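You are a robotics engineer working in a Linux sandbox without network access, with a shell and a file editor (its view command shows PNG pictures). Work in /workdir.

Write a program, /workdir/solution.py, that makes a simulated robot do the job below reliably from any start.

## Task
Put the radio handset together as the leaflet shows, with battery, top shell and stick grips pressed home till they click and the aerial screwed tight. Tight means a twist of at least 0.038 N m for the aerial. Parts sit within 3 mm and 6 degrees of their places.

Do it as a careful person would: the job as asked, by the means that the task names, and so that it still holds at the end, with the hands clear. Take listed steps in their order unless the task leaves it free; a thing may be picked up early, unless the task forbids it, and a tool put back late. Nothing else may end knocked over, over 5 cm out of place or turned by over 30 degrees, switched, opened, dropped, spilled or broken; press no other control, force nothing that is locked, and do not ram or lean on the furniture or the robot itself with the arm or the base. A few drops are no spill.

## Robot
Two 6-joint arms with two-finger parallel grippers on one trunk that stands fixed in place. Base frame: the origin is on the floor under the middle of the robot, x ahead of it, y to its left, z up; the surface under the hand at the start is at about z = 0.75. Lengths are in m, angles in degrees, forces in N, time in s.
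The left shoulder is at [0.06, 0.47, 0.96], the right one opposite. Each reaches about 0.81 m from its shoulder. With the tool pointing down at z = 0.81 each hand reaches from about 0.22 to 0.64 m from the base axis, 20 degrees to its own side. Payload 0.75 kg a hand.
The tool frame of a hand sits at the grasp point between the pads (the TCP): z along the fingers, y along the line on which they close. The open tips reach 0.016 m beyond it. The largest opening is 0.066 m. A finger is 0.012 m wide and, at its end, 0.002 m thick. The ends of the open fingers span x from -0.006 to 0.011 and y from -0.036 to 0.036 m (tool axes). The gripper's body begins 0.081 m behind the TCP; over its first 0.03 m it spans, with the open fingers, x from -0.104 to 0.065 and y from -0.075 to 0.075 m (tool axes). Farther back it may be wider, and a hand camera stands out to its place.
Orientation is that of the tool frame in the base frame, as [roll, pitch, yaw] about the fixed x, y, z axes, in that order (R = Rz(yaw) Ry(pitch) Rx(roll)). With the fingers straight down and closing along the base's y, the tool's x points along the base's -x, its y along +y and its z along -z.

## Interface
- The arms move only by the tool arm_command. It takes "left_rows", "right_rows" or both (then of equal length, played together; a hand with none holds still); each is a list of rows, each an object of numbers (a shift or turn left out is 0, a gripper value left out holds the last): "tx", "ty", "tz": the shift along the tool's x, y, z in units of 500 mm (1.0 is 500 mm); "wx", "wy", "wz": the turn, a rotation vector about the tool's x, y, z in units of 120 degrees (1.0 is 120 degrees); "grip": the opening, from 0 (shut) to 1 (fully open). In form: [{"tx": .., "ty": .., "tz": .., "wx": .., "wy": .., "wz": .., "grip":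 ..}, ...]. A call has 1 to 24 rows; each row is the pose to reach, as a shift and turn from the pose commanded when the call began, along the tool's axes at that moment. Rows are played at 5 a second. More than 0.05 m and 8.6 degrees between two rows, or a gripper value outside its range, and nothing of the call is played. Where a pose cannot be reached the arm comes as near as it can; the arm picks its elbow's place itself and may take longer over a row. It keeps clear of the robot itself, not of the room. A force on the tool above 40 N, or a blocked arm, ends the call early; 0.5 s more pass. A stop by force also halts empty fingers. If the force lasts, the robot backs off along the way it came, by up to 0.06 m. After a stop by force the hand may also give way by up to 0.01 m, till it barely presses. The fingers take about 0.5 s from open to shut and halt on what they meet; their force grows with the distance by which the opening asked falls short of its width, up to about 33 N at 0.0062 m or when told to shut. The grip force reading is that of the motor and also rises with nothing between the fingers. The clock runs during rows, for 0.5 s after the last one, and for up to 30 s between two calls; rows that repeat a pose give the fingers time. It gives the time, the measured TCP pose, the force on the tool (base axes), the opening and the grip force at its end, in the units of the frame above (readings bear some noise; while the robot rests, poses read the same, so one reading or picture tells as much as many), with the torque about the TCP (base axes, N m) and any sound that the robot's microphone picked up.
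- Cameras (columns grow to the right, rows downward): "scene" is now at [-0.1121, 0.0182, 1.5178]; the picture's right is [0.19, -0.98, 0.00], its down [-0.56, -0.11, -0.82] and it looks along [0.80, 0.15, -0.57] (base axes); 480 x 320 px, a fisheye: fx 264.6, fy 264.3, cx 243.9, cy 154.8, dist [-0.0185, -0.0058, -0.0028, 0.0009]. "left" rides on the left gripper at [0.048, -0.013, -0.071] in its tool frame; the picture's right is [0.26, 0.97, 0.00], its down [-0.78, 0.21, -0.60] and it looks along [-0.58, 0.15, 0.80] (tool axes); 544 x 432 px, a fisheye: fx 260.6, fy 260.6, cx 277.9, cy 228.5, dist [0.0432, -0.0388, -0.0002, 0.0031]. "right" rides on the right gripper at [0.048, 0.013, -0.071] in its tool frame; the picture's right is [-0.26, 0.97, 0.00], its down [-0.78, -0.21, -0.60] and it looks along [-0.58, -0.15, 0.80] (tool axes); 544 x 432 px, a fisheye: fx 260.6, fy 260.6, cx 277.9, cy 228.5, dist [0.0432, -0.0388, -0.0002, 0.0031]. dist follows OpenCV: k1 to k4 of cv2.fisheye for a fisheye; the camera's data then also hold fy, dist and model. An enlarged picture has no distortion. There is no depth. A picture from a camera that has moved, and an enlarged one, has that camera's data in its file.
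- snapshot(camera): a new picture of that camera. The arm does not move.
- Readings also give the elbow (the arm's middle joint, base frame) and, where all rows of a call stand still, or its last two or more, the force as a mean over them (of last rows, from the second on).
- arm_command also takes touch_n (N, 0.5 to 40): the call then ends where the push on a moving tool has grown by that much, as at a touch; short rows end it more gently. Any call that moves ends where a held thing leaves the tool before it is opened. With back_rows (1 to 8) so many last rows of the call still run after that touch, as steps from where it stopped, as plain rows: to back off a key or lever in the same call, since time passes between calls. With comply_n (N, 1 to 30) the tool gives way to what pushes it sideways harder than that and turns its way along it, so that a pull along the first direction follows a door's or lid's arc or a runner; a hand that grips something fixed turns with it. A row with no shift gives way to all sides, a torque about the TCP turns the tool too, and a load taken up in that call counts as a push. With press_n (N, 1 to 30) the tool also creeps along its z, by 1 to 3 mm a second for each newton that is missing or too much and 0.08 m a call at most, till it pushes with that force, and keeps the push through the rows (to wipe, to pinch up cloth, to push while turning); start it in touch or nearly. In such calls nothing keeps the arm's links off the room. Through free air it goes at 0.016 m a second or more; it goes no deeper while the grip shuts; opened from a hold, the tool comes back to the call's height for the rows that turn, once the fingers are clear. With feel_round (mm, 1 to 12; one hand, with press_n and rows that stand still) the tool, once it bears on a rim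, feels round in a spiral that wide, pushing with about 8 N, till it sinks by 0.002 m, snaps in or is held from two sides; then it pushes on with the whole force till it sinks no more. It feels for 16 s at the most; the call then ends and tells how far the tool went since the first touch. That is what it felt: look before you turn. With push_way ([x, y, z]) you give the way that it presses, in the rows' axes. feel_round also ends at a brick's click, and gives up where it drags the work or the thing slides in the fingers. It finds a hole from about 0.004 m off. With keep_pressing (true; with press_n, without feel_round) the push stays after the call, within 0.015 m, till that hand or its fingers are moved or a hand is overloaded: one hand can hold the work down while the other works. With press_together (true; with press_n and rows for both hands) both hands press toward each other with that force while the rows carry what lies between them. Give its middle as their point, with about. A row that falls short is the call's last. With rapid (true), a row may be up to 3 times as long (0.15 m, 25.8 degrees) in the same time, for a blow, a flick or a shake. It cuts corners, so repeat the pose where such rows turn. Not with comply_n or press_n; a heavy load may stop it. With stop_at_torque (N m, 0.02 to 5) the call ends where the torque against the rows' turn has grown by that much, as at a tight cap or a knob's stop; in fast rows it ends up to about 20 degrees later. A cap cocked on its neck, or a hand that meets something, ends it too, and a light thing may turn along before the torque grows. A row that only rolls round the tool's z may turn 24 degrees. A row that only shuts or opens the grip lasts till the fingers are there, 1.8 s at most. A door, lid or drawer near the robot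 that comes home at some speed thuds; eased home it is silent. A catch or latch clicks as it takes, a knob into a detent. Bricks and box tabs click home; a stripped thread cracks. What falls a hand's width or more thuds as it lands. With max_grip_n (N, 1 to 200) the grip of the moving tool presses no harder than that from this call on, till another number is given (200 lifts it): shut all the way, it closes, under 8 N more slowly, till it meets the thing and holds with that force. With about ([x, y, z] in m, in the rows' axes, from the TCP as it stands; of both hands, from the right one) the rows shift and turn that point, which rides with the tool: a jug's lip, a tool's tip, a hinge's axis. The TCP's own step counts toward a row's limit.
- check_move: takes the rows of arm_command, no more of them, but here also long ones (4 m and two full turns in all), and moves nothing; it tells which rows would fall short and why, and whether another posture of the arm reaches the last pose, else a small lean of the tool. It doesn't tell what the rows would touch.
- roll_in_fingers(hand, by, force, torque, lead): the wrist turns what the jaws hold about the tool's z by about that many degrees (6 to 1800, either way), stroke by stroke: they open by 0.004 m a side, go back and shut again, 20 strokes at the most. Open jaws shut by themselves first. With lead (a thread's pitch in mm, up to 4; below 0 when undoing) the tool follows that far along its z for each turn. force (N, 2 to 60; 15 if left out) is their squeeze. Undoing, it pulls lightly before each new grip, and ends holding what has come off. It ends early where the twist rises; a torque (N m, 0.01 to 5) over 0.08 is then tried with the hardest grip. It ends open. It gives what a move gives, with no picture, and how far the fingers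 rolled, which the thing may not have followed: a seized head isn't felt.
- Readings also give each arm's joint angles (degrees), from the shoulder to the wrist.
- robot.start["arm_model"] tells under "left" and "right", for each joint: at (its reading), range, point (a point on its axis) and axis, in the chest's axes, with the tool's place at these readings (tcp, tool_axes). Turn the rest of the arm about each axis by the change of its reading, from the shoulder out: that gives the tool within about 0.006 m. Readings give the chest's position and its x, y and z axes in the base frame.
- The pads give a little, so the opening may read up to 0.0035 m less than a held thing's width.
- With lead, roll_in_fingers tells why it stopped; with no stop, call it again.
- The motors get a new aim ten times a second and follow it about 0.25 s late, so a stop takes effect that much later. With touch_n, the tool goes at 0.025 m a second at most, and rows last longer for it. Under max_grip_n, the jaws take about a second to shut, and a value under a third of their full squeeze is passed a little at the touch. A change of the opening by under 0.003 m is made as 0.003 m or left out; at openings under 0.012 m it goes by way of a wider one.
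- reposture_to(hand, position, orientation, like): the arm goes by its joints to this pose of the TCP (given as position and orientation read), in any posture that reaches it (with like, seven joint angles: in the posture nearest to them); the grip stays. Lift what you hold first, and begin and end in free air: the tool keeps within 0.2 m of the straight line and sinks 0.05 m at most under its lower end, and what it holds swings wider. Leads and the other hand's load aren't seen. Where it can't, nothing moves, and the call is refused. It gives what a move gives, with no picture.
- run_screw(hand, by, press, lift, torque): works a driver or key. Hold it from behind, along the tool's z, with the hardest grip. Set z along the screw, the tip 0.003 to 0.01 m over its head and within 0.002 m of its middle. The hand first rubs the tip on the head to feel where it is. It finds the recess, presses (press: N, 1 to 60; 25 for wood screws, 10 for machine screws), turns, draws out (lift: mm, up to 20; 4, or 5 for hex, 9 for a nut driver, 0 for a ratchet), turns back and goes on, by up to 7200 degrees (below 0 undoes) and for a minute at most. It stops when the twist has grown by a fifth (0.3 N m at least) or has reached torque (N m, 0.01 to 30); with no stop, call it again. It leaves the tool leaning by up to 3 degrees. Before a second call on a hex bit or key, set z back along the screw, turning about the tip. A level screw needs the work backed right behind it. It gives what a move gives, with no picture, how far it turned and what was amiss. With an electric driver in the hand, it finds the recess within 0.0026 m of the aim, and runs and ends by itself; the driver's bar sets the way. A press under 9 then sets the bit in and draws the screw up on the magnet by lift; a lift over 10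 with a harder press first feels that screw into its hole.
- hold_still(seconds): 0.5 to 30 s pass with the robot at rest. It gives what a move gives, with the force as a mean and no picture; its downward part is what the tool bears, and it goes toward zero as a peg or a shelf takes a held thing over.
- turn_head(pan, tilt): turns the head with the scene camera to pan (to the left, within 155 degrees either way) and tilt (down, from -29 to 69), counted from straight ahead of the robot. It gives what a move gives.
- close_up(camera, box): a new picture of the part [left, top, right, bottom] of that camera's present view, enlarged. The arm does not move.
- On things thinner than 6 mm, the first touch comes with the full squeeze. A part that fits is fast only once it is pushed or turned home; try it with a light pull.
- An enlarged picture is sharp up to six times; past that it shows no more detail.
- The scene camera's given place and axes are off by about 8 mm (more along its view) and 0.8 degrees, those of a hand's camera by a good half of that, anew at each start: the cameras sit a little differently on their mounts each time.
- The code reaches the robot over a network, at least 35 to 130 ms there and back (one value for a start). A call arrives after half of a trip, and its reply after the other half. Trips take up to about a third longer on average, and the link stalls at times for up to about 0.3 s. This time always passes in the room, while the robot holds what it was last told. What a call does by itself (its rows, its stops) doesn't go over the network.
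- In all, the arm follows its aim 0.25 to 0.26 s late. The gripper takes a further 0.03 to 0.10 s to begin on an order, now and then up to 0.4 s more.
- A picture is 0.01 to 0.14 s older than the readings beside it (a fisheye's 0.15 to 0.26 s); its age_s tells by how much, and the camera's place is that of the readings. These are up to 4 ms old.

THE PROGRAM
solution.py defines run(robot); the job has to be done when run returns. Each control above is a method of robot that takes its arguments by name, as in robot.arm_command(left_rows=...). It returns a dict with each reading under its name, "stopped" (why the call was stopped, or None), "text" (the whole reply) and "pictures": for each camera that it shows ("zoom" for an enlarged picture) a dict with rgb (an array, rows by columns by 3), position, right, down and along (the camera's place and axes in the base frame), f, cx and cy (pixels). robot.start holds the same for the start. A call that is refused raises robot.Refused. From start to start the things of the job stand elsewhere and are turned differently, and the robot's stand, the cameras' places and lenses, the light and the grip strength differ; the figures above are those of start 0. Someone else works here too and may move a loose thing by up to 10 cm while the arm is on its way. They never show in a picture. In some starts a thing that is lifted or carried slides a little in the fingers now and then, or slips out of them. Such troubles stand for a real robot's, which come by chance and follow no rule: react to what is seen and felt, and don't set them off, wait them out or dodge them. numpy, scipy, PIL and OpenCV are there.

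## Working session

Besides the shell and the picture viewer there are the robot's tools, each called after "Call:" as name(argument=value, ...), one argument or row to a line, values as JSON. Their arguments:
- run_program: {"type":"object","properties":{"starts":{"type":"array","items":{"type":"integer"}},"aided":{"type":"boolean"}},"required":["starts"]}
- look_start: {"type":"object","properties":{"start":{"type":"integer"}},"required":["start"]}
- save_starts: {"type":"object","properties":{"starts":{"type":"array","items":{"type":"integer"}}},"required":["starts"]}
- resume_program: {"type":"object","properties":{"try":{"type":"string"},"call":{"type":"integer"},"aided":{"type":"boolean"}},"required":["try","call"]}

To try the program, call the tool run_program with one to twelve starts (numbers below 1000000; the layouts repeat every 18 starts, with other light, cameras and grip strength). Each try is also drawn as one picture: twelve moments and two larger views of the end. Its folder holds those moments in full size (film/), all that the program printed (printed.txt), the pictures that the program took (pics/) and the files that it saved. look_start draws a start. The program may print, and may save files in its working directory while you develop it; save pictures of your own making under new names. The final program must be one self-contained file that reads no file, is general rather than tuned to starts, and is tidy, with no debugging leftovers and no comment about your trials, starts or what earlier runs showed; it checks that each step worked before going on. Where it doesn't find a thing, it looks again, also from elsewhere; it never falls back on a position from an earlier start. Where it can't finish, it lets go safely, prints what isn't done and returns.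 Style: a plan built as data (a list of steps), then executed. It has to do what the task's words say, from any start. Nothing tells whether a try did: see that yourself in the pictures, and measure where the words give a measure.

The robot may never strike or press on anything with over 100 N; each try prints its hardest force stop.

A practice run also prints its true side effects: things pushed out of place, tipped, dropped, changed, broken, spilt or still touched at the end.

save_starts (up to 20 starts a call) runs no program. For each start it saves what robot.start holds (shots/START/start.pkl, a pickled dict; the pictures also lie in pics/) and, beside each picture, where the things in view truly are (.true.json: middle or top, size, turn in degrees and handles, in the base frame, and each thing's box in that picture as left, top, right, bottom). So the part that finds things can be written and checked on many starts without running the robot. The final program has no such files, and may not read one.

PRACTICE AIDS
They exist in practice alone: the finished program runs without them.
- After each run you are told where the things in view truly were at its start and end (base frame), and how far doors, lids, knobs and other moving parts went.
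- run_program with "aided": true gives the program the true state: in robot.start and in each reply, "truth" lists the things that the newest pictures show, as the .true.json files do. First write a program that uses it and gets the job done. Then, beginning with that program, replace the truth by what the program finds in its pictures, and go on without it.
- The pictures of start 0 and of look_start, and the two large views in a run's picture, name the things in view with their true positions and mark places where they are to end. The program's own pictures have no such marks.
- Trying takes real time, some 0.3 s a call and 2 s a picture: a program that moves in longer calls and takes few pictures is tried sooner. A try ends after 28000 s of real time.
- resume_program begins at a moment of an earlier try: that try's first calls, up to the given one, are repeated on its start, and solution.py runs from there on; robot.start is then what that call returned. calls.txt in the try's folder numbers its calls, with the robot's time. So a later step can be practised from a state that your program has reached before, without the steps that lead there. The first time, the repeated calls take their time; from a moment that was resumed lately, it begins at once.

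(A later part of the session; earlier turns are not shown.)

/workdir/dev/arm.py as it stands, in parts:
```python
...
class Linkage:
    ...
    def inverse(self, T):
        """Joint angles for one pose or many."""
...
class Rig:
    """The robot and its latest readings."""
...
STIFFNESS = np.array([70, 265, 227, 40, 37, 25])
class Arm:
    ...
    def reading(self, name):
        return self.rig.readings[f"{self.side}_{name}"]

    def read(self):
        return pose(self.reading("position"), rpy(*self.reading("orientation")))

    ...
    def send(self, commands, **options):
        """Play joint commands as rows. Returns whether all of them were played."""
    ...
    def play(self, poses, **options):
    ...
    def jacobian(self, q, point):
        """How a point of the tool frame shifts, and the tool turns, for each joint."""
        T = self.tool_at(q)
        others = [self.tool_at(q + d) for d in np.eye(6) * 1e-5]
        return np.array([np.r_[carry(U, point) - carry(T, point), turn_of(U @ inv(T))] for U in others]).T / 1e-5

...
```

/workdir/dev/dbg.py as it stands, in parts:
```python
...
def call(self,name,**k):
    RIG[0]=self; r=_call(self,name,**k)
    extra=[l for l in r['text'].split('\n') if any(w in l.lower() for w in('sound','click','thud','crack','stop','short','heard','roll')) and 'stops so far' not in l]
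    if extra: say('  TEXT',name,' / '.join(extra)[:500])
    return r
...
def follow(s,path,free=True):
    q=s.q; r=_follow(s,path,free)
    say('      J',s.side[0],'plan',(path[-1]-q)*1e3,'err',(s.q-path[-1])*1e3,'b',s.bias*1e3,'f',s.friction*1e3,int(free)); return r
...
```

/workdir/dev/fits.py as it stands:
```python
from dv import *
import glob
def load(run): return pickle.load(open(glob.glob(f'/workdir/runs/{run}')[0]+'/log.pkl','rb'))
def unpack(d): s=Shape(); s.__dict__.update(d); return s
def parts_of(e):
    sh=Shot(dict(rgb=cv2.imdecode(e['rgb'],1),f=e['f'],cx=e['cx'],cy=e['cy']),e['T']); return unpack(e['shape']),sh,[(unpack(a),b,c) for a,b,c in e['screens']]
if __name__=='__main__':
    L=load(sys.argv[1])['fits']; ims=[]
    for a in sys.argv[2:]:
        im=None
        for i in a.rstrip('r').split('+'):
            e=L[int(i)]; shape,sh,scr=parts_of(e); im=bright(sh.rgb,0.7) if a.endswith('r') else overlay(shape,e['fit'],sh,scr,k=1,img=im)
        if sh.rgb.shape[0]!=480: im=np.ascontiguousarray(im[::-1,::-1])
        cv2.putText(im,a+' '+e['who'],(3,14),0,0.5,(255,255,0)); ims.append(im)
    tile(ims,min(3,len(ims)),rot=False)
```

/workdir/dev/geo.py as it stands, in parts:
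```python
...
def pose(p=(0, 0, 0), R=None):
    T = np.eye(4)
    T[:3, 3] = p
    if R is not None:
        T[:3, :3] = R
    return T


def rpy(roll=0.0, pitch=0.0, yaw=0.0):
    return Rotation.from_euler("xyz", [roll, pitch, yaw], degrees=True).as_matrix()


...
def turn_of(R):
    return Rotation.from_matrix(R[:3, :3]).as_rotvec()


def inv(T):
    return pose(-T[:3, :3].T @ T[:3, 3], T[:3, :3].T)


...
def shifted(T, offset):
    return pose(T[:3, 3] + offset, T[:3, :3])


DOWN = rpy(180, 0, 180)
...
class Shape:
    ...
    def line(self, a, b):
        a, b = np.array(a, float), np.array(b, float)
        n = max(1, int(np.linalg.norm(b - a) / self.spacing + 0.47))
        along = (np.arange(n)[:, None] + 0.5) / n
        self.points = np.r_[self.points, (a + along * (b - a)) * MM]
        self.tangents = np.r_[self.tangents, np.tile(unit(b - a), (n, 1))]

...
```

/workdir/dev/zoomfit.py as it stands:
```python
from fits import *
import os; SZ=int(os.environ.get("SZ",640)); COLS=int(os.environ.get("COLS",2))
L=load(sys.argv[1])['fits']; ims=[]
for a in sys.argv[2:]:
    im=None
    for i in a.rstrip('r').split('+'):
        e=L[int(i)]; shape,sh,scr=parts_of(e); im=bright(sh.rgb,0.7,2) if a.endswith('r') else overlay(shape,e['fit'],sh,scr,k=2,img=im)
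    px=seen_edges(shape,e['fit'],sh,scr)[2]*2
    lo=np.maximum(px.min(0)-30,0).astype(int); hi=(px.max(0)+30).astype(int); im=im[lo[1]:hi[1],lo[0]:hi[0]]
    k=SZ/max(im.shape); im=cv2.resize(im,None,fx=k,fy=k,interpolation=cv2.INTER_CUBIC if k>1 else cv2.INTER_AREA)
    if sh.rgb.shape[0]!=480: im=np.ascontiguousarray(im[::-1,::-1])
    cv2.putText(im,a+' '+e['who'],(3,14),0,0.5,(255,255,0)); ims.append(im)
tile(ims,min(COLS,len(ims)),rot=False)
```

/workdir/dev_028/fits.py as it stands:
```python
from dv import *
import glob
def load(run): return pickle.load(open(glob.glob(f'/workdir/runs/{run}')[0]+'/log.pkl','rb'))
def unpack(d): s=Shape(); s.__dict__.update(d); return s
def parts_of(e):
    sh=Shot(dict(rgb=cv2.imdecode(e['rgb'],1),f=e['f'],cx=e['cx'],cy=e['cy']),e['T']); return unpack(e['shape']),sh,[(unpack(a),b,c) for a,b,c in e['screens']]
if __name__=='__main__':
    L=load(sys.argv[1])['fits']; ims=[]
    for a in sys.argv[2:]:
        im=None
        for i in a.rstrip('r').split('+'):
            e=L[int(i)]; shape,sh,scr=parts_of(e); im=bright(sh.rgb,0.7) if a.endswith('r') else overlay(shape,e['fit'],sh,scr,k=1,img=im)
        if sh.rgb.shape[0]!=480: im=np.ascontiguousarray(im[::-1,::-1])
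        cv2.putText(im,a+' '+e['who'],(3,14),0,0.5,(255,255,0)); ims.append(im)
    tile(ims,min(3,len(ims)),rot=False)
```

```bash
cd /workdir/dev; cat > t30.py <<'E'
import pickle,sys
from job import *
np.set_printoptions(precision=1,suppress=True,linewidth=200)
L=pickle.load(open(f'/workdir/runs/{sys.argv[1]}/log.pkl','rb'))
last=None
for tag,T,j,q,aim,b,f in L:
    print('%6s'%tag,'q',np.degrees(q),'cmd-q',((aim-q)*1e3).round(0), 'b',(b*1e3).round(0) if tag in('far',) else '', ('f',(f*1e3).round(0)) if tag=='far' else '')
E
python3 t30.py 032_start0 | sed 's/  */ /g'
```

```text
 start q [53.4 23.5 74.3 -0.1 83.4 53.1] cmd-q [0. 0. 0. 0. 0. 0.] b 
 rest q [ -8.3 -36.6 124.5 1.3 91.9 -8.1] cmd-q [ 27. 8. -12. -23. 8. 25.] b 
 repo q [ -7.3 -36.1 124.4 0.2 92.1 -7.3] cmd-q [ 11. -0. -11. -4. 4. 11.] b 
 same q [ -7.4 -36.1 124.4 0.2 92.1 -7.4] cmd-q [ 11. -0. -11. -4. 3. 11.] b 
 far q [56.9 20.6 89.2 -0.1 72.2 6.8] cmd-q [ 3. -21. -8. 1. -6. 5.] b [ 3. -13. -8. 1. -6. 5.] ('f', array([ 5., 12., 9., 3., 2., 5.]))
 nudge q [56.9 19.3 89.2 0.5 70.5 6.9] cmd-q [ 2. -17. -8. 1. 2. 2.] b 
 nudge q [57. 19. 89.2 1. 70.8 6.7] cmd-q [ 3. -14. -10. -1. 6. 2.] b 
 nudge q [57. 19.4 89.2 0.5 71.3 6.8] cmd-q [ 3. -21. -11. 1. -3. 3.] b 
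 nudge q [56.9 19.2 89.2 0.1 71. 7.2] cmd-q [ 3. -18. -11. 1. 3. -2.] b 
 nudge q [56.9 19.7 89.1 0.5 71.7 7. ] cmd-q [ 3. -24. -10. -0. -4. -1.] b 
 nudge q [57. 19.3 89. 0.2 71.3 6.7] cmd-q [ 3. -19. -7. -2. -2. 5.] b 
 nudge q [57. 19.2 89.1 0.3 71.8 6.9] cmd-q [ 3. -17. -10. 2. -2. 1.] b 
 nudge q [57. 18.9 89. 0.7 70.8 6.8] cmd-q [ 3. -17. -7. -2. 4. 2.] b 
 nudge q [57. 19.5 89. 0.5 72.6 6.9] cmd-q [ 3. -22. -9. 3. 1. 1.] b 
 nudge q [57. 19.1 89.1 0.3 71.3 6.9] cmd-q [ 3. -16. -10. 2. 4. 1.] b 
 sw1 q [57.8 19.8 89.7 0.9 72.4 7.4] cmd-q [ 3. -7. 1. 5. -1. 8.] b 
 sw-1 q [56.5 18.8 88.3 -0.5 70.4 6.5] cmd-q [ -4. -34. -18. 0. 5. -7.] b 
 sw1 q [57.7 20.4 89.9 1.1 71.5 7.4] cmd-q [ 6. -16. -1. 2. 15. 8.] b 
 sw-1 q [56.3 18.7 88.8 -0.5 70. 6.4] cmd-q [ -1. -31. -27. -0. 11. -5.] b 
 sw0 q [56.8 18.8 89.1 0.1 71. 6.6] cmd-q [ 6. -11. -9. 5. 9. 7.] b 
 far q [41.9 32.1 82.5 -0. 65.5 -8.1] cmd-q [ -1. -24. -5. 1. 1. -3.] b [ 1. -22. -7. 0. 2. 0.] ('f', array([ 6., 13., 9., 3., 1., 6.]))
 nudge q [41.9 31.8 82.5 -1.7 65.4 -7.2] cmd-q [ 1. -20. -7. 3. 3. -5.] b 
 nudge q [41.9 31.5 82.7 -1. 65.2 -7.7] cmd-q [ 1. -17. -10. 1. 0. -1.] b 
 nudge q [41.9 31.7 82.6 -0.8 66.4 -8. ] cmd-q [ 0. -20. -6. -2. -2. 4.] b 
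 nudge q [41.9 31.9 82.7 -1. 66.2 -7.5] cmd-q [ 1. -20. -9. -0. -3. -3.] b 
 nudge q [41.9 31.7 82.9 -0.8 65.6 -7.8] cmd-q [ 1. -18. -12. -1. 6. -0.] b 
 nudge q [41.9 31.7 83.1 -0.5 65. -8. ] cmd-q [ 0. -19. -11. -1. 5. 1.] b 
 nudge q [41.9 31.5 83. -0.6 64.6 -7.7] cmd-q [ 1. -21. -5. 2. 2. -3.] b 
 nudge q [41.9 32. 83. -0.2 65.5 -8.4] cmd-q [ 2. -24. -8. -0. -4. 5.] b 
 nudge q [41.9 31.4 83. -1.2 65.6 -7.7] cmd-q [ 0. -19. -8. 1. -3. 1.] b 
 nudge q [41.9 31.5 83.1 -0.9 65.5 -7.6] cmd-q [ 1. -17. -9. -2. 0. -1.] b 
 sw1 q [42.6 32. 84.4 -0.5 66.2 -7.2] cmd-q [ 4. -5. -10. 5. 3. 7.] b 
 sw-1 q [41.2 30.8 82.7 -2. 64.6 -8.3] cmd-q [ -1. -28. -23. 2. 1. -4.] b 
 sw1 q [42.4 31.7 84.3 -0.3 66.3 -7.5] cmd-q [ 7. 0. -7. 3. 2. 11.] b 
 sw-1 q [41. 30.8 82.5 -1.8 64.8 -8.6] cmd-q [ 2. -28. -19. -2. -3. 1.] b 
 sw0 q [41.7 30.9 83. -1.3 65.6 -8.1] cmd-q [ 4. -8. -7. 4. -2. 7.] b 
 far q [55.9 50.7 37.3 0.1 92.2 5.8] cmd-q [ -1. -27. -10. -2. 8. -0.] b [ -1. -27. -8. -2. 6. -0.] ('f', array([ 6., 13., 9., 2., 1., 5.]))
 spin q [ 55.8 50.8 36.9 -0.1 92.7 -119.4] cmd-q [ -1. -29. -3. 2. -1. -11.] b 
 nudge q [ 55.9 51.3 36.2 -0.1 93.4 -119.5] cmd-q [ -1. -34. 3. -1. -8. 2.] b 
 nudge q [ 55.8 51.3 35.8 0.1 94.1 -119.3] cmd-q [ -1. -28. 1. 1. -10. -1.] b 
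 nudge q [ 55.8 51.7 35.8 -0.1 93.7 -119.6] cmd-q [ -1. -28. -5. 1. -8. 3.] b 
 nudge q [ 55.8 51.6 35.8 0.2 93.1 -119.5] cmd-q [ -1. -30. -6. -1. -1. 3.] b 
 nudge q [ 55.9 50.9 37.8 0.3 92.1 -119.3] cmd-q [ -2. -20. -39. 2. 24. 1.] b 
 nudge q [ 55.9 50.3 38.1 -0.5 92. -119.3] cmd-q [ -1. -23. -13. -1. -1. -1.] b 
 nudge q [ 55.9 50.3 37.7 -0.3 92. -119.2] cmd-q [ -1. -30. 1. 2. -1. -1.] b 
 nudge q [ 55.8 50.8 37. -0.6 92.8 -119.3] cmd-q [ -0. -30. 6. -1. -5. -0.] b 
 nudge q [ 55.8 50.8 37.4 -0.3 92.2 -119.3] cmd-q [ -1. -25. -14. 2. 0. -1.] b 
 nudge q [ 55.9 49.9 38.3 -0.1 92.1 -119.3] cmd-q [ -2. -16. -20. 3. 1. -0.] b 
 sw1 q [ 56.5 51. 38.7 0.8 92.9 -118.7] cmd-q [ 2. -13. -6. 3. 1. 3.] b 
 sw-1 q [ 54.8 49.3 37.5 -0.9 90.2 -120.1] cmd-q [ 2. -29. -30. 1. 18. -3.] b 
 sw1 q [ 56.1 50.2 39.6 0.7 92.5 -119.5] cmd-q [ 9. -1. -22. 3. 8. 17.] b 
 sw-1 q [ 54.5 49. 37.4 -0.7 90.6 -120.3] cmd-q [ 7. -24. -27. -3. 12. 1.] b 
 sw0 q [ 55.3 49.3 38.4 -0.1 91.6 -119.8] cmd-q [ 8. -7. -23. 3. 8. 8.] b 
 far q [ 41.7 -1. 139.8 -0. 40. -8.3] cmd-q [ 1. 1. -11. 1. -0. 2.] b [ 1. -11. -11. 0. -1. 2.] ('f', array([ 6., 12., 8., 2., 2., 5.]))
 nudge q [ 41.7 0.6 139.8 -0. 39. -8.2] cmd-q [ 1. -16. -11. 2. 3. -0.] b 
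 nudge q [ 41.6 1.3 139.7 1. 38.9 -9.2] cmd-q [ 2. -17. -10. -0. 1. 3.] b 
 nudge q [ 41.7 0.3 139.6 0.5 39.4 -8.8] cmd-q [-0. -5. -8. 2. 0. 1.] b 
 nudge q [ 41.6 -0.3 139.6 -0.2 40.2 -8.2] cmd-q [ 2. -5. -11. 2. -0. 1.] b 
 nudge q [ 41.7 0.3 139.6 0.8 40.1 -8.8] cmd-q [ -0. -15. -11. 0. -1. -1.] b 
 nudge q [ 41.8 1.2 139.5 -0.4 39.6 -7.9] cmd-q [ -0. -15. -9. 3. 1. -3.] b 
 nudge q [ 41.6 0.4 139.4 -0.5 39.7 -8.1] cmd-q [ 3. -5. -10. -1. -4. 6.] b 
 nudge q [ 41.7 -0.1 139.3 -0.1 40.6 -8. ] cmd-q [ 0. -3. -10. 7. -4. -8.] b 
 nudge q [ 41.8 1. 139.3 0.4 40.2 -8.5] cmd-q [ -1. -11. -12. 1. -1. -1.] b 
 nudge q [ 41.7 0.4 139.1 -0.5 40.6 -7.8] cmd-q [ 2. -9. -9. 1. 1. -0.] b 
 sw1 q [ 42.5 1.5 139.7 0.4 41.5 -7.2] cmd-q [ 3. -6. 4. -0. -0. 5.] b 
 sw-1 q [ 41.7 -0.2 137.9 -1.4 40. -7.5] cmd-q [-14. -21. -10. 1. -4. -20.] b 
 sw1 q [ 42.8 1.3 139.8 0.3 41.3 -6.8] cmd-q [-3. -3. 2. 2. 2. -2.] b 
 sw-1 q [ 41.7 -0.2 138.4 -1.4 39.6 -7.6] cmd-q [-14. -21. -18. 1. 3. -19.] b 
 sw0 q [ 41.8 -0.2 139. -0.6 40.3 -7.7] cmd-q [-0. 1. -7. 3. 6. -1.] b 
```

```bash
cd /workdir/dev; cat > x6.py <<'E'
def run(robot):
    rig=Rig(robot); RIG[0]=rig; a=rig.arms[1]; L=[]; rng=np.random.default_rng(1)
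    def rec(tag): L.append((tag,a.read(),np.r_[a.reading('wrist_force'),a.reading('ft_torque')],a.q,a.linkage.inverse(a.aim),a.jacobian(a.q,np.zeros(3)),a.aim.copy()))
    def repo(T):
        rig.call('reposture_to',hand='right',position=T[:3,3].tolist(),orientation=Rotation.from_matrix(T[:3,:3]).as_euler('xyz',degrees=True).tolist(),like=list(a.reading('joint angles'))); a.aim=T; rec('repo')
    T=pose((0.3,-0.1,0.93),rpy(yaw=50)@DOWN); a.follow(a.line(T,0.6)); repo(T)
    q=a.linkage.inverse(T); d=np.array([.015,.022,.022,.015,.015,.015])
    for k in range(4):
        for s in (1,-1): a.send([q+s*d]*3); rec('jump%d'%s)
    repo(T); last=0
    for k in range(4):
        for s in (1,-1): a.send([q+(last+(s-last)*u)*d for u in (.125,.25,.375,.5,.625,.75,.875,1,1,1)]); rec('slow%d'%s); last=s
    repo(T)
    for k in range(3):
        for s in (1,-1): a.play([shifted(T,(0,0,0.015*s))]*3); rec('z%d'%s)
    repo(T)
    for k in range(3):
        for s in (1,-1): a.play([T@pose(R=rpy(0,3*s))]*3); rec('pitch%d'%s)
    pickle.dump(L,open('log.pkl','wb'))
E
./b dbg.py x6.py
cat > t30.py <<'E'
import pickle,sys
from job import *
np.set_printoptions(precision=1,suppress=True,linewidth=200)
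L=pickle.load(open(f'/workdir/runs/{sys.argv[1]}/log.pkl','rb'))
for tag,T,F,q,aim,J,A in L:
    print('%6s'%tag,'cmd-q',((aim-q)*1e3).round(0),'tau/K',(-J.T@F/STIFFNESS*1e3).round(0),'dp',(T[:3,3]-A[:3,3])*1e3,'dR',(turn_of(T@inv(A))*1e3).round(0))
E
```

```text
(no output)
```

Call:
run_program(
  starts=[0],
)

```text
start 0: the program ran to its end; ended at 51 s after 33 calls; force stops 0; side effects: none; picture: runs/033_start0/film.png
truly, at the start (base frame, m): circuit board middle [0.4, 0.27, 0.786], turned -90.0 degrees; lamp button middle [0.435, 0.037, 0.773], turned -41.0 degrees; block battery middle [0.47, 0.216, 0.773], turned 151.0 degrees; top shell middle [0.279, 0.073, 0.771], turned -97.0 degrees; stick grip middle [0.365, -0.207, 0.759], turned -38.0 degrees; stick grip middle [0.25, -0.073, 0.773], turned 30.0 degrees; aerial middle [0.325, -0.122, 0.822], turned -90.0 degrees; lower shell middle [0.365, 0.1, 0.781], turned -90.0 degrees; handset job board middle [0.355, 0.1, 0.761], turned -90.0 degrees; plush flower middle [0.592, -0.099, 0.768]; artificial plant middle [0.583, 0.034, 0.781], turned -129.0 degrees; striped plush pig middle [0.684, -0.101, 0.776]; drive stick middle [0.712, -0.154, 0.787], turned to -0.0 degrees (shut 0.0, open 25.0); radio handset leaflet middle [0.638, 0.502, 0.883], turned -89.0 degrees
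truly, at the end (base frame, m): circuit board middle [0.4, 0.27, 0.786], turned -90.0 degrees; lamp button middle [0.435, 0.037, 0.773], turned -41.0 degrees; block battery middle [0.47, 0.216, 0.773], turned 151.0 degrees; top shell middle [0.279, 0.073, 0.771], turned -97.0 degrees; stick grip middle [0.365, -0.207, 0.759], turned -38.0 degrees; stick grip middle [0.25, -0.073, 0.773], turned 30.0 degrees; aerial middle [0.325, -0.122, 0.822], turned -90.0 degrees; lower shell middle [0.365, 0.1, 0.781], turned -90.0 degrees; handset job board middle [0.355, 0.1, 0.761], turned -90.0 degrees; plush flower middle [0.592, -0.099, 0.768]; artificial plant middle [0.583, 0.034, 0.781], turned -129.0 degrees; striped plush pig middle [0.684, -0.101, 0.776]; drive stick middle [0.712, -0.154, 0.787], turned to -0.0 degrees (shut 0.0, open 25.0); radio handset leaflet middle [0.638, 0.502, 0.883], turned -89.0 degrees
truly, parts that move: drive stick turns from 0 (shut) to 25 (open) degrees: -0 at the start, -0 to -0 on the way, -0 at the end
```

```bash
cd /workdir/dev; python3 t30.py 033_start0 | sed 's/  */ /g'
```

```text
 repo cmd-q [-0. -7. -4. -3. 1. 4.] tau/K [ 4. 4. 1. 3. -7. 5.] dp [-1.3 -0.7 -4.2] dR [-7. 8. 3.]
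 jump1 cmd-q [ 4. -2. -7. 4. 3. 4.] tau/K [1. 8. 7. 5. 6. 6.] dp [ 1. -2.7 -2.9] dR [-7. 1. 1.]
jump-1 cmd-q [ -1. -24. -25. -3. -1. -7.] tau/K [-1. -9. -8. -6. -8. -6.] dp [ -5.3 -6. -17.9] dR [-40. 30. -7.]
 jump1 cmd-q [ 2. 5. -12. 3. 4. 8.] tau/K [-0. 7. 7. 5. 8. 6.] dp [-0.2 -3. -1.2] dR [-3. -0. 7.]
jump-1 cmd-q [ -4. -27. -27. 2. 9. -6.] tau/K [ -3. -9. -9. -5. -11. -5.] dp [ -4.9 -4.7 -19.8] dR [-38. 24. -1.]
 jump1 cmd-q [ 2. -2. -16. 5. 10. 2.] tau/K [-2. 6. 7. 3. 9. 7.] dp [-0.2 -3.6 -5.3] dR [-10. 1. 2.]
jump-1 cmd-q [ -2. -17. -47. -1. 16. -7.] tau/K [ -1. -10. -8. -5. -3. -4.] dp [ -7. -8.3 -21.3] dR [-40. 28. -5.]
 jump1 cmd-q [ 1. 6. -28. -0. 16. 4.] tau/K [ 5. 4. 6. 6. 11. 3.] dp [-2.5 -4.5 -5. ] dR [-5. 3. 3.]
jump-1 cmd-q [ 1. -22. -31. 1. 2. 1.] tau/K [ 1. -10. -9. -1. -6. 1.] dp [ -4.5 -7.9 -19.1] dR [-43. 28. 0.]
 repo cmd-q [ 4. -7. -9. 3. -2. 7.] tau/K [ 2. -0. -9. 6. -38. 5.] dp [ 0.3 -4. -5.7] dR [-17. 7. 4.]
 slow1 cmd-q [ 6. -7. -2. 0. 4. 6.] tau/K [3. 5. 4. 6. 2. 5.] dp [ 2.3 -1.5 -3.5] dR [-4. 2. -0.]
slow-1 cmd-q [ -5. -26. -22. -3. 0. -7.] tau/K [ -3. -10. -9. -8. -7. -5.] dp [ -5.9 -4.3 -18.2] dR [-38. 29. -3.]
 slow1 cmd-q [ 8. -8. -1. 0. 5. 5.] tau/K [5. 6. 7. 9. 9. 5.] dp [ 2.9 -1.7 -3.7] dR [-4. 2. -2.]
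slow-1 cmd-q [ -4. -32. -13. -1. -6. -5.] tau/K [ -4. -10. -8. -7. -3. -6.] dp [ -4.9 -3.6 -18.4] dR [-42. 30. -1.]
 slow1 cmd-q [ 4. -7. 2. 6. -2. 5.] tau/K [7. 6. 7. 9. 7. 5.] dp [ 2.3 -1.5 -2.5] dR [-8. -1. 3.]
slow-1 cmd-q [ -6. -32. -15. -1. -1. -5.] tau/K [ 4. -10. -7. -1. -3. -4.] dp [ -5.1 -2.9 -18.7] dR [-40. 27. 0.]
 slow1 cmd-q [ 6. -8. 2. 2. -1. 10.] tau/K [ 2. 6. 7. 6. 11. 6.] dp [ 2.7 -1.6 -2.7] dR [-6. 2. 5.]
slow-1 cmd-q [ -7. -31. -15. -0. -0. -10.] tau/K [ -5. -11. -11. -9. -12. -5.] dp [ -5.5 -2.4 -18.5] dR [-38. 26. -3.]
 repo cmd-q [ 6. -10. 2. 3. -0. 6.] tau/K [ 4. 5. 8. 8. 22. 7.] dp [ 2.7 -1.3 -3.6] dR [-8. 2. 2.]
 z1 cmd-q [ 3. -25. -23. 4. 2. 6.] tau/K [ 3. -8. -8. 7. -2. 6.] dp [ -2. -6.9 -17.5] dR [-40. 22. 4.]
 z-1 cmd-q [ 4. 4. -15. 2. 0. 7.] tau/K [ 4. 6. 8. 7. 13. 4.] dp [-0.5 -4.9 -2.5] dR [-10. 4. 4.]
 z1 cmd-q [ 3. -19. -30. 4. 2. 6.] tau/K [ 5. -9. -7. 8. 3. 5.] dp [ -3. -8.2 -16.6] dR [-40. 22. 4.]
 z-1 cmd-q [ 4. 4. -18. 3. 5. 6.] tau/K [1. 8. 8. 6. 9. 6.] dp [-0.6 -4.9 -3.3] dR [-9. 3. 4.]
 z1 cmd-q [ 3. -25. -24. 2. 3. 6.] tau/K [ 2. -9. -8. 4. -3. 5.] dp [ -2.3 -6.8 -17.7] dR [-39. 24. 4.]
 z-1 cmd-q [ 4. -8. 1. 2. -4. 7.] tau/K [3. 6. 7. 6. 8. 6.] dp [ 1.5 -1.9 -3.2] dR [-10. 4. 4.]
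 repo cmd-q [ 4. -24. -18. 2. 1. 7.] tau/K [ -3. -7. -10. 2. -21. 5.] dp [ -1.5 -6.1 -15.6] dR [-35. 20. 4.]
pitch1 cmd-q [ 1. -4. -24. 5. 8. 3.] tau/K [ 6. -5. -18. 8. -62. 3.] dp [-1.9 -5.4 -8.3] dR [-19. 7. 4.]
pitch-1 cmd-q [ 3. -25. -5. -1. -1. 7.] tau/K [ 8. 1. 16. 6. 67. 4.] dp [ -0.3 -3. -12.7] dR [-26. 17. 3.]
pitch1 cmd-q [ -1. -4. -22. 2. 2. -2.] tau/K [ -4. -4. -18. -2. -65. -1.] dp [-3.6 -5.2 -7.9] dR [-22. 12. 0.]
pitch-1 cmd-q [ 3. -26. -6. -2. 2. 5.] tau/K [ 1. -1. 16. 2. 69. 4.] dp [ -0.5 -2.4 -13.1] dR [-24. 18. 2.]
pitch1 cmd-q [ -1. -3. -24. 2. 2. -2.] tau/K [ 3. -5. -18. 2. -62. -2.] dp [-3.7 -5.5 -7.9] dR [-22. 12. 0.]
pitch-1 cmd-q [ 3. -23. -12. -2. 6. 5.] tau/K [10. 1. 15. 7. 62. 2.] dp [ -1.2 -3.3 -13.6] dR [-24. 18. 2.]
```

```bash
cd /workdir/dev; python3 - <<'E'
s=open('x6.py').read()
a=s.index("    T=pose((0.3,-0.1,0.93)"); b=s.index("    pickle.dump")
s=s[:a]+'''    T=pose((0.37,-0.02,0.92),rpy(yaw=50)@DOWN); a.follow(a.line(T,0.6)); repo(T)
    q=a.linkage.inverse(T); d=np.array([.012,.02,.02,.012,.012,.012]); last=0
    for tag,us in (('four',[.25,.5,.75,1,1,1]),('long',[.25,.5,.75,1]+[1]*8),('creep',[.25,.5,.75,.9,.95,.98,.99,.995,.998,1]),('fine',list(np.linspace(0,1,21)[1:])+[1]),('one',[1])):
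        for k in range(4):
            for s in (1,-1):
                a.send([q+(last+(s-last)*u)*d for u in us]); last=s
                if tag=='one': rig.call('hold_still',seconds=1)
                rec('%s%d'%(tag,s))
    pickle.dump(L,open('log.pkl','wb'))
'''
open('x6.py','w').write(s)
E
./b dbg.py x6.py
```

```text
(no output)
```

Call:
run_program(
  starts=[0],
)

```text
start 0: the program ran to its end; ended at 121 s after 50 calls; force stops 0; side effects: none; picture: runs/034_start0/film.png
truly, at the start (base frame, m): circuit board middle [0.4, 0.27, 0.786], turned -90.0 degrees; lamp button middle [0.435, 0.037, 0.773], turned -41.0 degrees; block battery middle [0.47, 0.216, 0.773], turned 151.0 degrees; top shell middle [0.279, 0.073, 0.771], turned -97.0 degrees; stick grip middle [0.365, -0.207, 0.759], turned -38.0 degrees; stick grip middle [0.25, -0.073, 0.773], turned 30.0 degrees; aerial middle [0.325, -0.122, 0.822], turned -90.0 degrees; lower shell middle [0.365, 0.1, 0.781], turned -90.0 degrees; handset job board middle [0.355, 0.1, 0.761], turned -90.0 degrees; plush flower middle [0.592, -0.099, 0.768]; artificial plant middle [0.583, 0.034, 0.781], turned -129.0 degrees; striped plush pig middle [0.684, -0.101, 0.776]; drive stick middle [0.712, -0.154, 0.787], turned to -0.0 degrees (shut 0.0, open 25.0); radio handset leaflet middle [0.638, 0.502, 0.883], turned -89.0 degrees
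truly, at the end (base frame, m): circuit board middle [0.4, 0.27, 0.786], turned -90.0 degrees; lamp button middle [0.435, 0.037, 0.773], turned -41.0 degrees; block battery middle [0.47, 0.216, 0.773], turned 151.0 degrees; top shell middle [0.279, 0.073, 0.771], turned -97.0 degrees; stick grip middle [0.365, -0.207, 0.759], turned -38.0 degrees; stick grip middle [0.25, -0.073, 0.773], turned 30.0 degrees; aerial middle [0.325, -0.122, 0.822], turned -90.0 degrees; lower shell middle [0.365, 0.1, 0.781], turned -90.0 degrees; handset job board middle [0.355, 0.1, 0.761], turned -90.0 degrees; artificial plant middle [0.583, 0.034, 0.781], turned -129.0 degrees; plush flower middle [0.592, -0.099, 0.768]; striped plush pig middle [0.684, -0.101, 0.776]; plush puppy middle [0.74, 0.031, 0.768]; remote control middle [0.74, -0.121, 0.761], turned -136.0 degrees; radio handset leaflet middle [0.638, 0.502, 0.883], turned -89.0 degrees
truly, parts that move: drive stick turns from 0 (shut) to 25 (open) degrees: -0 at the start, -0 to -0 on the way, -0 at the end
```

```bash
cd /workdir/dev; python3 t30.py 034_start0 | sed 's/  */ /g' | sort -s -k1,1
```

```text
 fine1 cmd-q [ 5. -9. -6. 1. 1. 2.] tau/K [ 0. 4. 1. 4. -11. 4.] dp [ 1.2 -3.2 -7. ] dR [-13. 8. -2.]
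 fine1 cmd-q [ 5. -3. -18. 3. 10. 2.] tau/K [ -0. 6. 1. 0. -14. 6.] dp [ 1.3 -4. -7.2] dR [-12. 4. -2.]
 fine1 cmd-q [ 4. -9. -15. 2. 2. 3.] tau/K [ 11. -3. -13. 8. -62. 5.] dp [-0.1 -4.5 -9.4] dR [-20. 11. -1.]
 fine1 cmd-q [ 4. -6. -15. -0. 7. 4.] tau/K [-1. 6. 6. 3. 14. 7.] dp [ 0.6 -3.3 -7.5] dR [-11. 8. -1.]
 four1 cmd-q [ 5. -9. -6. -2. 2. 4.] tau/K [ 3. 3. 0. 4. -9. 6.] dp [ 1.1 -2.7 -6.7] dR [-10. 9. -1.]
 four1 cmd-q [ 3. -10. -7. 1. -0. 3.] tau/K [ 6. 1. -3. 7. -23. 3.] dp [ 0.1 -2.8 -7.3] dR [-15. 9. 1.]
 four1 cmd-q [ 1. -8. -7. 6. 6. 2.] tau/K [-2. 6. 3. 3. -2. 6.] dp [ 0.9 -1.7 -6.2] dR [-10. 0. 1.]
 four1 cmd-q [ 2. -8. -7. 5. 3. 1.] tau/K [10. 6. 8. 9. 26. 7.] dp [ 1.1 -2.6 -6.6] dR [-13. 3. -1.]
 long1 cmd-q [ 5. -10. -0. 2. 1. 4.] tau/K [3. 8. 6. 5. 6. 5.] dp [ 2.3 -2.3 -5.7] dR [-9. 4. -1.]
 long1 cmd-q [ 1. -11. -10. 1. 3. -0.] tau/K [ -2. 1. -7. 0. -42. 1.] dp [-0.8 -2.2 -8.6] dR [-15. 9. -1.]
 long1 cmd-q [ 4. -4. -16. 3. 8. 1.] tau/K [-2. 8. 8. 3. 16. 5.] dp [ 1.1 -3.6 -7. ] dR [-12. 4. -2.]
 long1 cmd-q [ 6. -17. 6. 1. -7. 5.] tau/K [ 5. 2. -2. 8. -20. 6.] dp [ 2. -2.8 -7.6] dR [-16. 10. -1.]
 one-1 cmd-q [ -6. -40. -9. -3. -6. -10.] tau/K [-1. -6. 2. -4. 32. -5.] dp [ -5.6 -1.5 -24.7] dR [-42. 34. -4.]
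 one-1 cmd-q [ -7. -45. 4. -1. -7. -8.] tau/K [ 2. -2. 8. -1. 55. -5.] dp [ -4.7 0.8 -23.6] dR [-38. 28. -1.]
 one-1 cmd-q [ -5. -45. 3. 2. -14. -6.] tau/K [ 5. -10. -5. -1. 9. -7.] dp [ -4.1 -1.4 -23.6] dR [-46. 30. -1.]
 one-1 cmd-q [ -1. -41. -8. -4. -9. -1.] tau/K [ 3. -11. -7. -1. -1. -5.] dp [ -3.7 -3.4 -25.2] dR [-45. 36. -1.]
 one1 cmd-q [ -2. -11. -1. 3. -1. -2.] tau/K [-0. 8. 10. 2. 27. 4.] dp [-1.2 -0.7 -6.4] dR [-13. 5. 1.]
 one1 cmd-q [ -2. -13. 3. -0. 1. -1.] tau/K [ 4. 8. 8. 6. 20. 7.] dp [-0.8 0.5 -6.5] dR [-8. 6. 1.]
 one1 cmd-q [ -3. -17. 13. -2. -5. 1.] tau/K [4. 6. 5. 7. 9. 5.] dp [-1.3 1.9 -5.7] dR [-7. 7. 4.]
 one1 cmd-q [ 0. -16. 8. 3. -6. 4.] tau/K [ 6. 10. 10. 7. 23. 6.] dp [ 0.5 -0.7 -6.3] dR [-13. 5. 5.]
 repo cmd-q [ 2. -13. -8. 0. 7. -0.] tau/K [ 8. 6. 9. 3. 32. 2.] dp [ 0.2 -1.3 -9.5] dR [-12. 8. -2.]
creep-1 cmd-q [ -6. -28. -17. -3. -2. -10.] tau/K [ -9. -13. -16. -11. -48. -6.] dp [ -5.8 -2. -20.9] dR [-37. 30. -4.]
creep-1 cmd-q [ -3. -32. -12. -3. -7. -5.] tau/K [ -2. -10. -12. -5. -32. -5.] dp [ -4.7 -2.8 -21.2] dR [-40. 32. -3.]
creep-1 cmd-q [ -4. -39. -8. -0. -9. -9.] tau/K [-3. -6. 0. -4. 25. -2.] dp [ -4.8 -2.6 -24.1] dR [-46. 33. -4.]
creep-1 cmd-q [ -5. -36. -16. 2. -3. -9.] tau/K [ 1. -8. -1. 1. 26. -6.] dp [ -4.8 -3. -24.9] dR [-46. 30. -5.]
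creep1 cmd-q [ 2. -5. -15. 5. 10. -1.] tau/K [2. 5. 4. 5. 4. 5.] dp [ 0.8 -2.9 -7.3] dR [-12. 2. -2.]
creep1 cmd-q [ 4. -9. -8. 1. 1. 3.] tau/K [-1. 6. 8. 3. 23. 4.] dp [ 0.7 -3.1 -7. ] dR [-13. 8. -1.]
creep1 cmd-q [ 2. -8. -18. 3. 7. -0.] tau/K [ 7. 4. 5. 8. 12. 3.] dp [-0.4 -3.8 -9.5] dR [-17. 8. -2.]
creep1 cmd-q [ 5. -12. -9. 3. 5. 4.] tau/K [-1. 7. 10. 3. 31. 5.] dp [ 1.8 -3.4 -8.8] dR [-14. 6. -1.]
fine-1 cmd-q [ -4. -36. -16. -2. -1. -2.] tau/K [-0. -8. 0. -2. 32. -1.] dp [ -4.9 -2.4 -24.8] dR [-42. 32. 3.]
fine-1 cmd-q [ -6. -35. -16. 2. -4. -4.] tau/K [-3. -9. -4. -5. 11. 1.] dp [ -5.6 -2.6 -24.4] dR [-46. 30. 2.]
fine-1 cmd-q [ -5. -36. -23. -2. -1. -7.] tau/K [ -7. -12. -8. -6. -1. -5.] dp [ -6.2 -3.5 -26.9] dR [-48. 36. -3.]
fine-1 cmd-q [ -6. -37. -16. 2. -2. -11.] tau/K [-7. -7. -0. -7. 24. -3.] dp [ -5.3 -2.5 -25.2] dR [-46. 30. -5.]
four-1 cmd-q [ -6. -38. -14. -2. -6. -7.] tau/K [ -4. -12. -9. -6. -4. -5.] dp [ -6.3 -2.3 -25.5] dR [-46. 35. -1.]
four-1 cmd-q [ -4. -29. -24. -1. 4. -5.] tau/K [ 0. -7. -2. -3. 14. -4.] dp [ -5. -3. -23.4] dR [-40. 30. -1.]
four-1 cmd-q [ -7. -32. -22. 0. 3. -8.] tau/K [-3. -7. 1. -5. 35. -4.] dp [ -5.9 -2.3 -24.5] dR [-42. 29. -1.]
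four-1 cmd-q [ -3. -40. -16. -0. -5. -6.] tau/K [ -2. -10. -7. -5. -2. -6.] dp [ -4.8 -3.6 -26.7] dR [-49. 35. -3.]
long-1 cmd-q [ -1. -37. -14. -2. -5. -4.] tau/K [-9. -9. -4. -9. 10. -6.] dp [ -3.9 -3.7 -24.9] dR [-45. 34. -3.]
long-1 cmd-q [ -5. -36. -20. -0. -1. -9.] tau/K [ -3. -11. -8. -7. -9. -6.] dp [ -5.5 -3.1 -25.7] dR [-46. 33. -4.]
long-1 cmd-q [ -2. -41. -12. -2. -2. -5.] tau/K [ -2. -10. -8. -6. -13. -5.] dp [ -3.7 -2.7 -26.2] dR [-44. 33. -3.]
long-1 cmd-q [ -5. -41. -7. -3. -6. -8.] tau/K [-10. -12. -10. -10. -15. -4.] dp [ -5.4 -1.3 -24.9] dR [-42. 34. -3.]
```

```bash
cd /workdir/dev; for s in 21 29; do for side in l r; do grep "   J $side" ../runs/029_start$s/log.txt | awk 'NR%14==1' | sed -E 's/^ *([0-9.]+).* b (\[[^]]*\]) f (\[[^]]*\]).*/\1 \2 \3/' | sed 's/  */ /g'; echo; done; done
```

```text
4.1 [0. 0. 0. 0. 0. 0.] [ 5.2 13.1 8.4 3.5 2.3 4.7]
91.4 [ 1.2 -12.6 4.4 -3.3 -5.7 4.9] [ 3.8 14.4 6.8 2.7 2.3 4.9]
146.8 [ -0.4 -10.6 4.3 -4.6 -7.1 5. ] [ 3.8 12.6 6.7 2.6 2.2 4.7]
198.4 [ -2.6 -11.6 1.9 -7.5 -6.2 5.4] [ 4.1 12.9 6.8 2.8 2.3 5. ]
331.0 [ 0.8 -12.4 7.9 -7. -3.7 -0.5] [ 4.3 13.1 6.7 2.9 2.6 5. ]
373.0 [ -0.4 -11. 4.1 -4.3 -5.4 2.5] [ 4.4 13. 6.8 2.8 2.7 4.8]

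8.7 [0. 0. 0. 0. 0. 0.] [ 5.2 13.1 8.4 3.5 2.3 4.7]
323.2 [ -0.9 -12.7 6.7 7.1 -8.3 0.5] [ 4.4 12.4 7.9 3.8 2.3 3.4]
463.5 [ 1.8 -15.6 6.7 4.9 -8.6 -1.6] [ 3.3 14.2 6.6 3.4 2.8 3.8]
527.1 [-0.5 -9.6 1.9 6.4 -6.9 -1.9] [ 3.9 14.1 6.4 2.9 3. 3.8]
592.6 [-1. -9. 3.2 3.7 -5.6 -3.9] [ 4.1 14.2 6.4 2.4 3.2 3.7]

2.9 [0. 0. 0. 0. 0. 0.] [ 5.2 13.1 8.4 3.5 2.3 4.7]
92.0 [ -2. -17.7 4.9 -6.7 -7.6 -0.1] [ 4.1 17.1 5.7 2.7 2.7 3.7]
153.3 [ -0.9 -12.8 3.5 -10.1 -6.7 -1.1] [ 4.1 15. 5.6 2.6 3.7 3.3]
327.8 [ 0. -13.3 6.1 -9.7 -5.8 5.4] [ 4.1 14.6 6.2 2.4 3.5 3.5]
434.6 [ 1.5 -8.4 -0.3 -13.2 -2.8 5.2] [ 4.2 14.5 6.6 2.4 3.3 3.8]
472.1 [ -0.7 -14.4 1.9 -11. -5. 3.2] [ 4.3 14.7 6.7 2.4 2.9 3.6]
533.3 [ -0.9 -9.8 1.4 -12.8 -3.9 4.3] [ 4.3 14.7 7.1 2.3 3.3 3.6]
600.3 [ -1.1 -17.1 9. -10.1 -7.8 1. ] [ 4.3 14.7 7.1 2.3 3. 3.7]
809.0 [ 2.6 -14.6 10.7 -11.3 -11.2 3.1] [ 4.3 14.7 7.1 2.3 2.4 3.7]
993.5 [ 4.1 -13.9 11.1 -9. -1.1 4.5] [ 4.3 14.6 7. 2.3 2.2 3.6]
1103.1 [ 6.9 -3.8 11.3 -8. 7. 5.1] [ 4.3 14.6 7. 2.2 2.1 3.5]
1365.7 [14.2 18. 14.7 -9.6 2.7 8.5] [ 4.2 14.4 7. 2.1 2. 3.4]

7.8 [0. 0. 0. 0. 0. 0.] [ 5.2 13.1 8.4 3.5 2.3 4.7]
257.3 [-1.2 -8.7 4. -2.5 -7.7 1. ] [ 4.3 15.3 4.9 2.7 1. 5.3]
392.0 [-1.4 -9.6 2.6 -9.8 -1.6 5.3] [ 3.7 15.7 5.5 2.4 0.9 5.2]
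660.0 [ 0. -4.4 -5.1 -1.4 -5.5 -0.7] [ 3.6 15.2 6. 2.2 0.9 4.3]
```

```bash
cd /workdir/dev; SZ=300 COLS=6 python3 zoomfit.py 030_start11 38 38r 39 39r 46 47 47r 48 48r 49 49r 61 2>&1 | tail -2; python3 -c "
from fits import *
L=load('030_start11')['fits']
for i in (38,39,46,47,48): print(L[i]['f'],cv2.imdecode(L[i]['rgb'],1).shape)"
```

```text
1140.3 (544, 544, 3)
1385.4 (544, 544, 3)
1334.8 (544, 544, 3)
1509.5 (544, 544, 3)
1312.4 (544, 544, 3)
```

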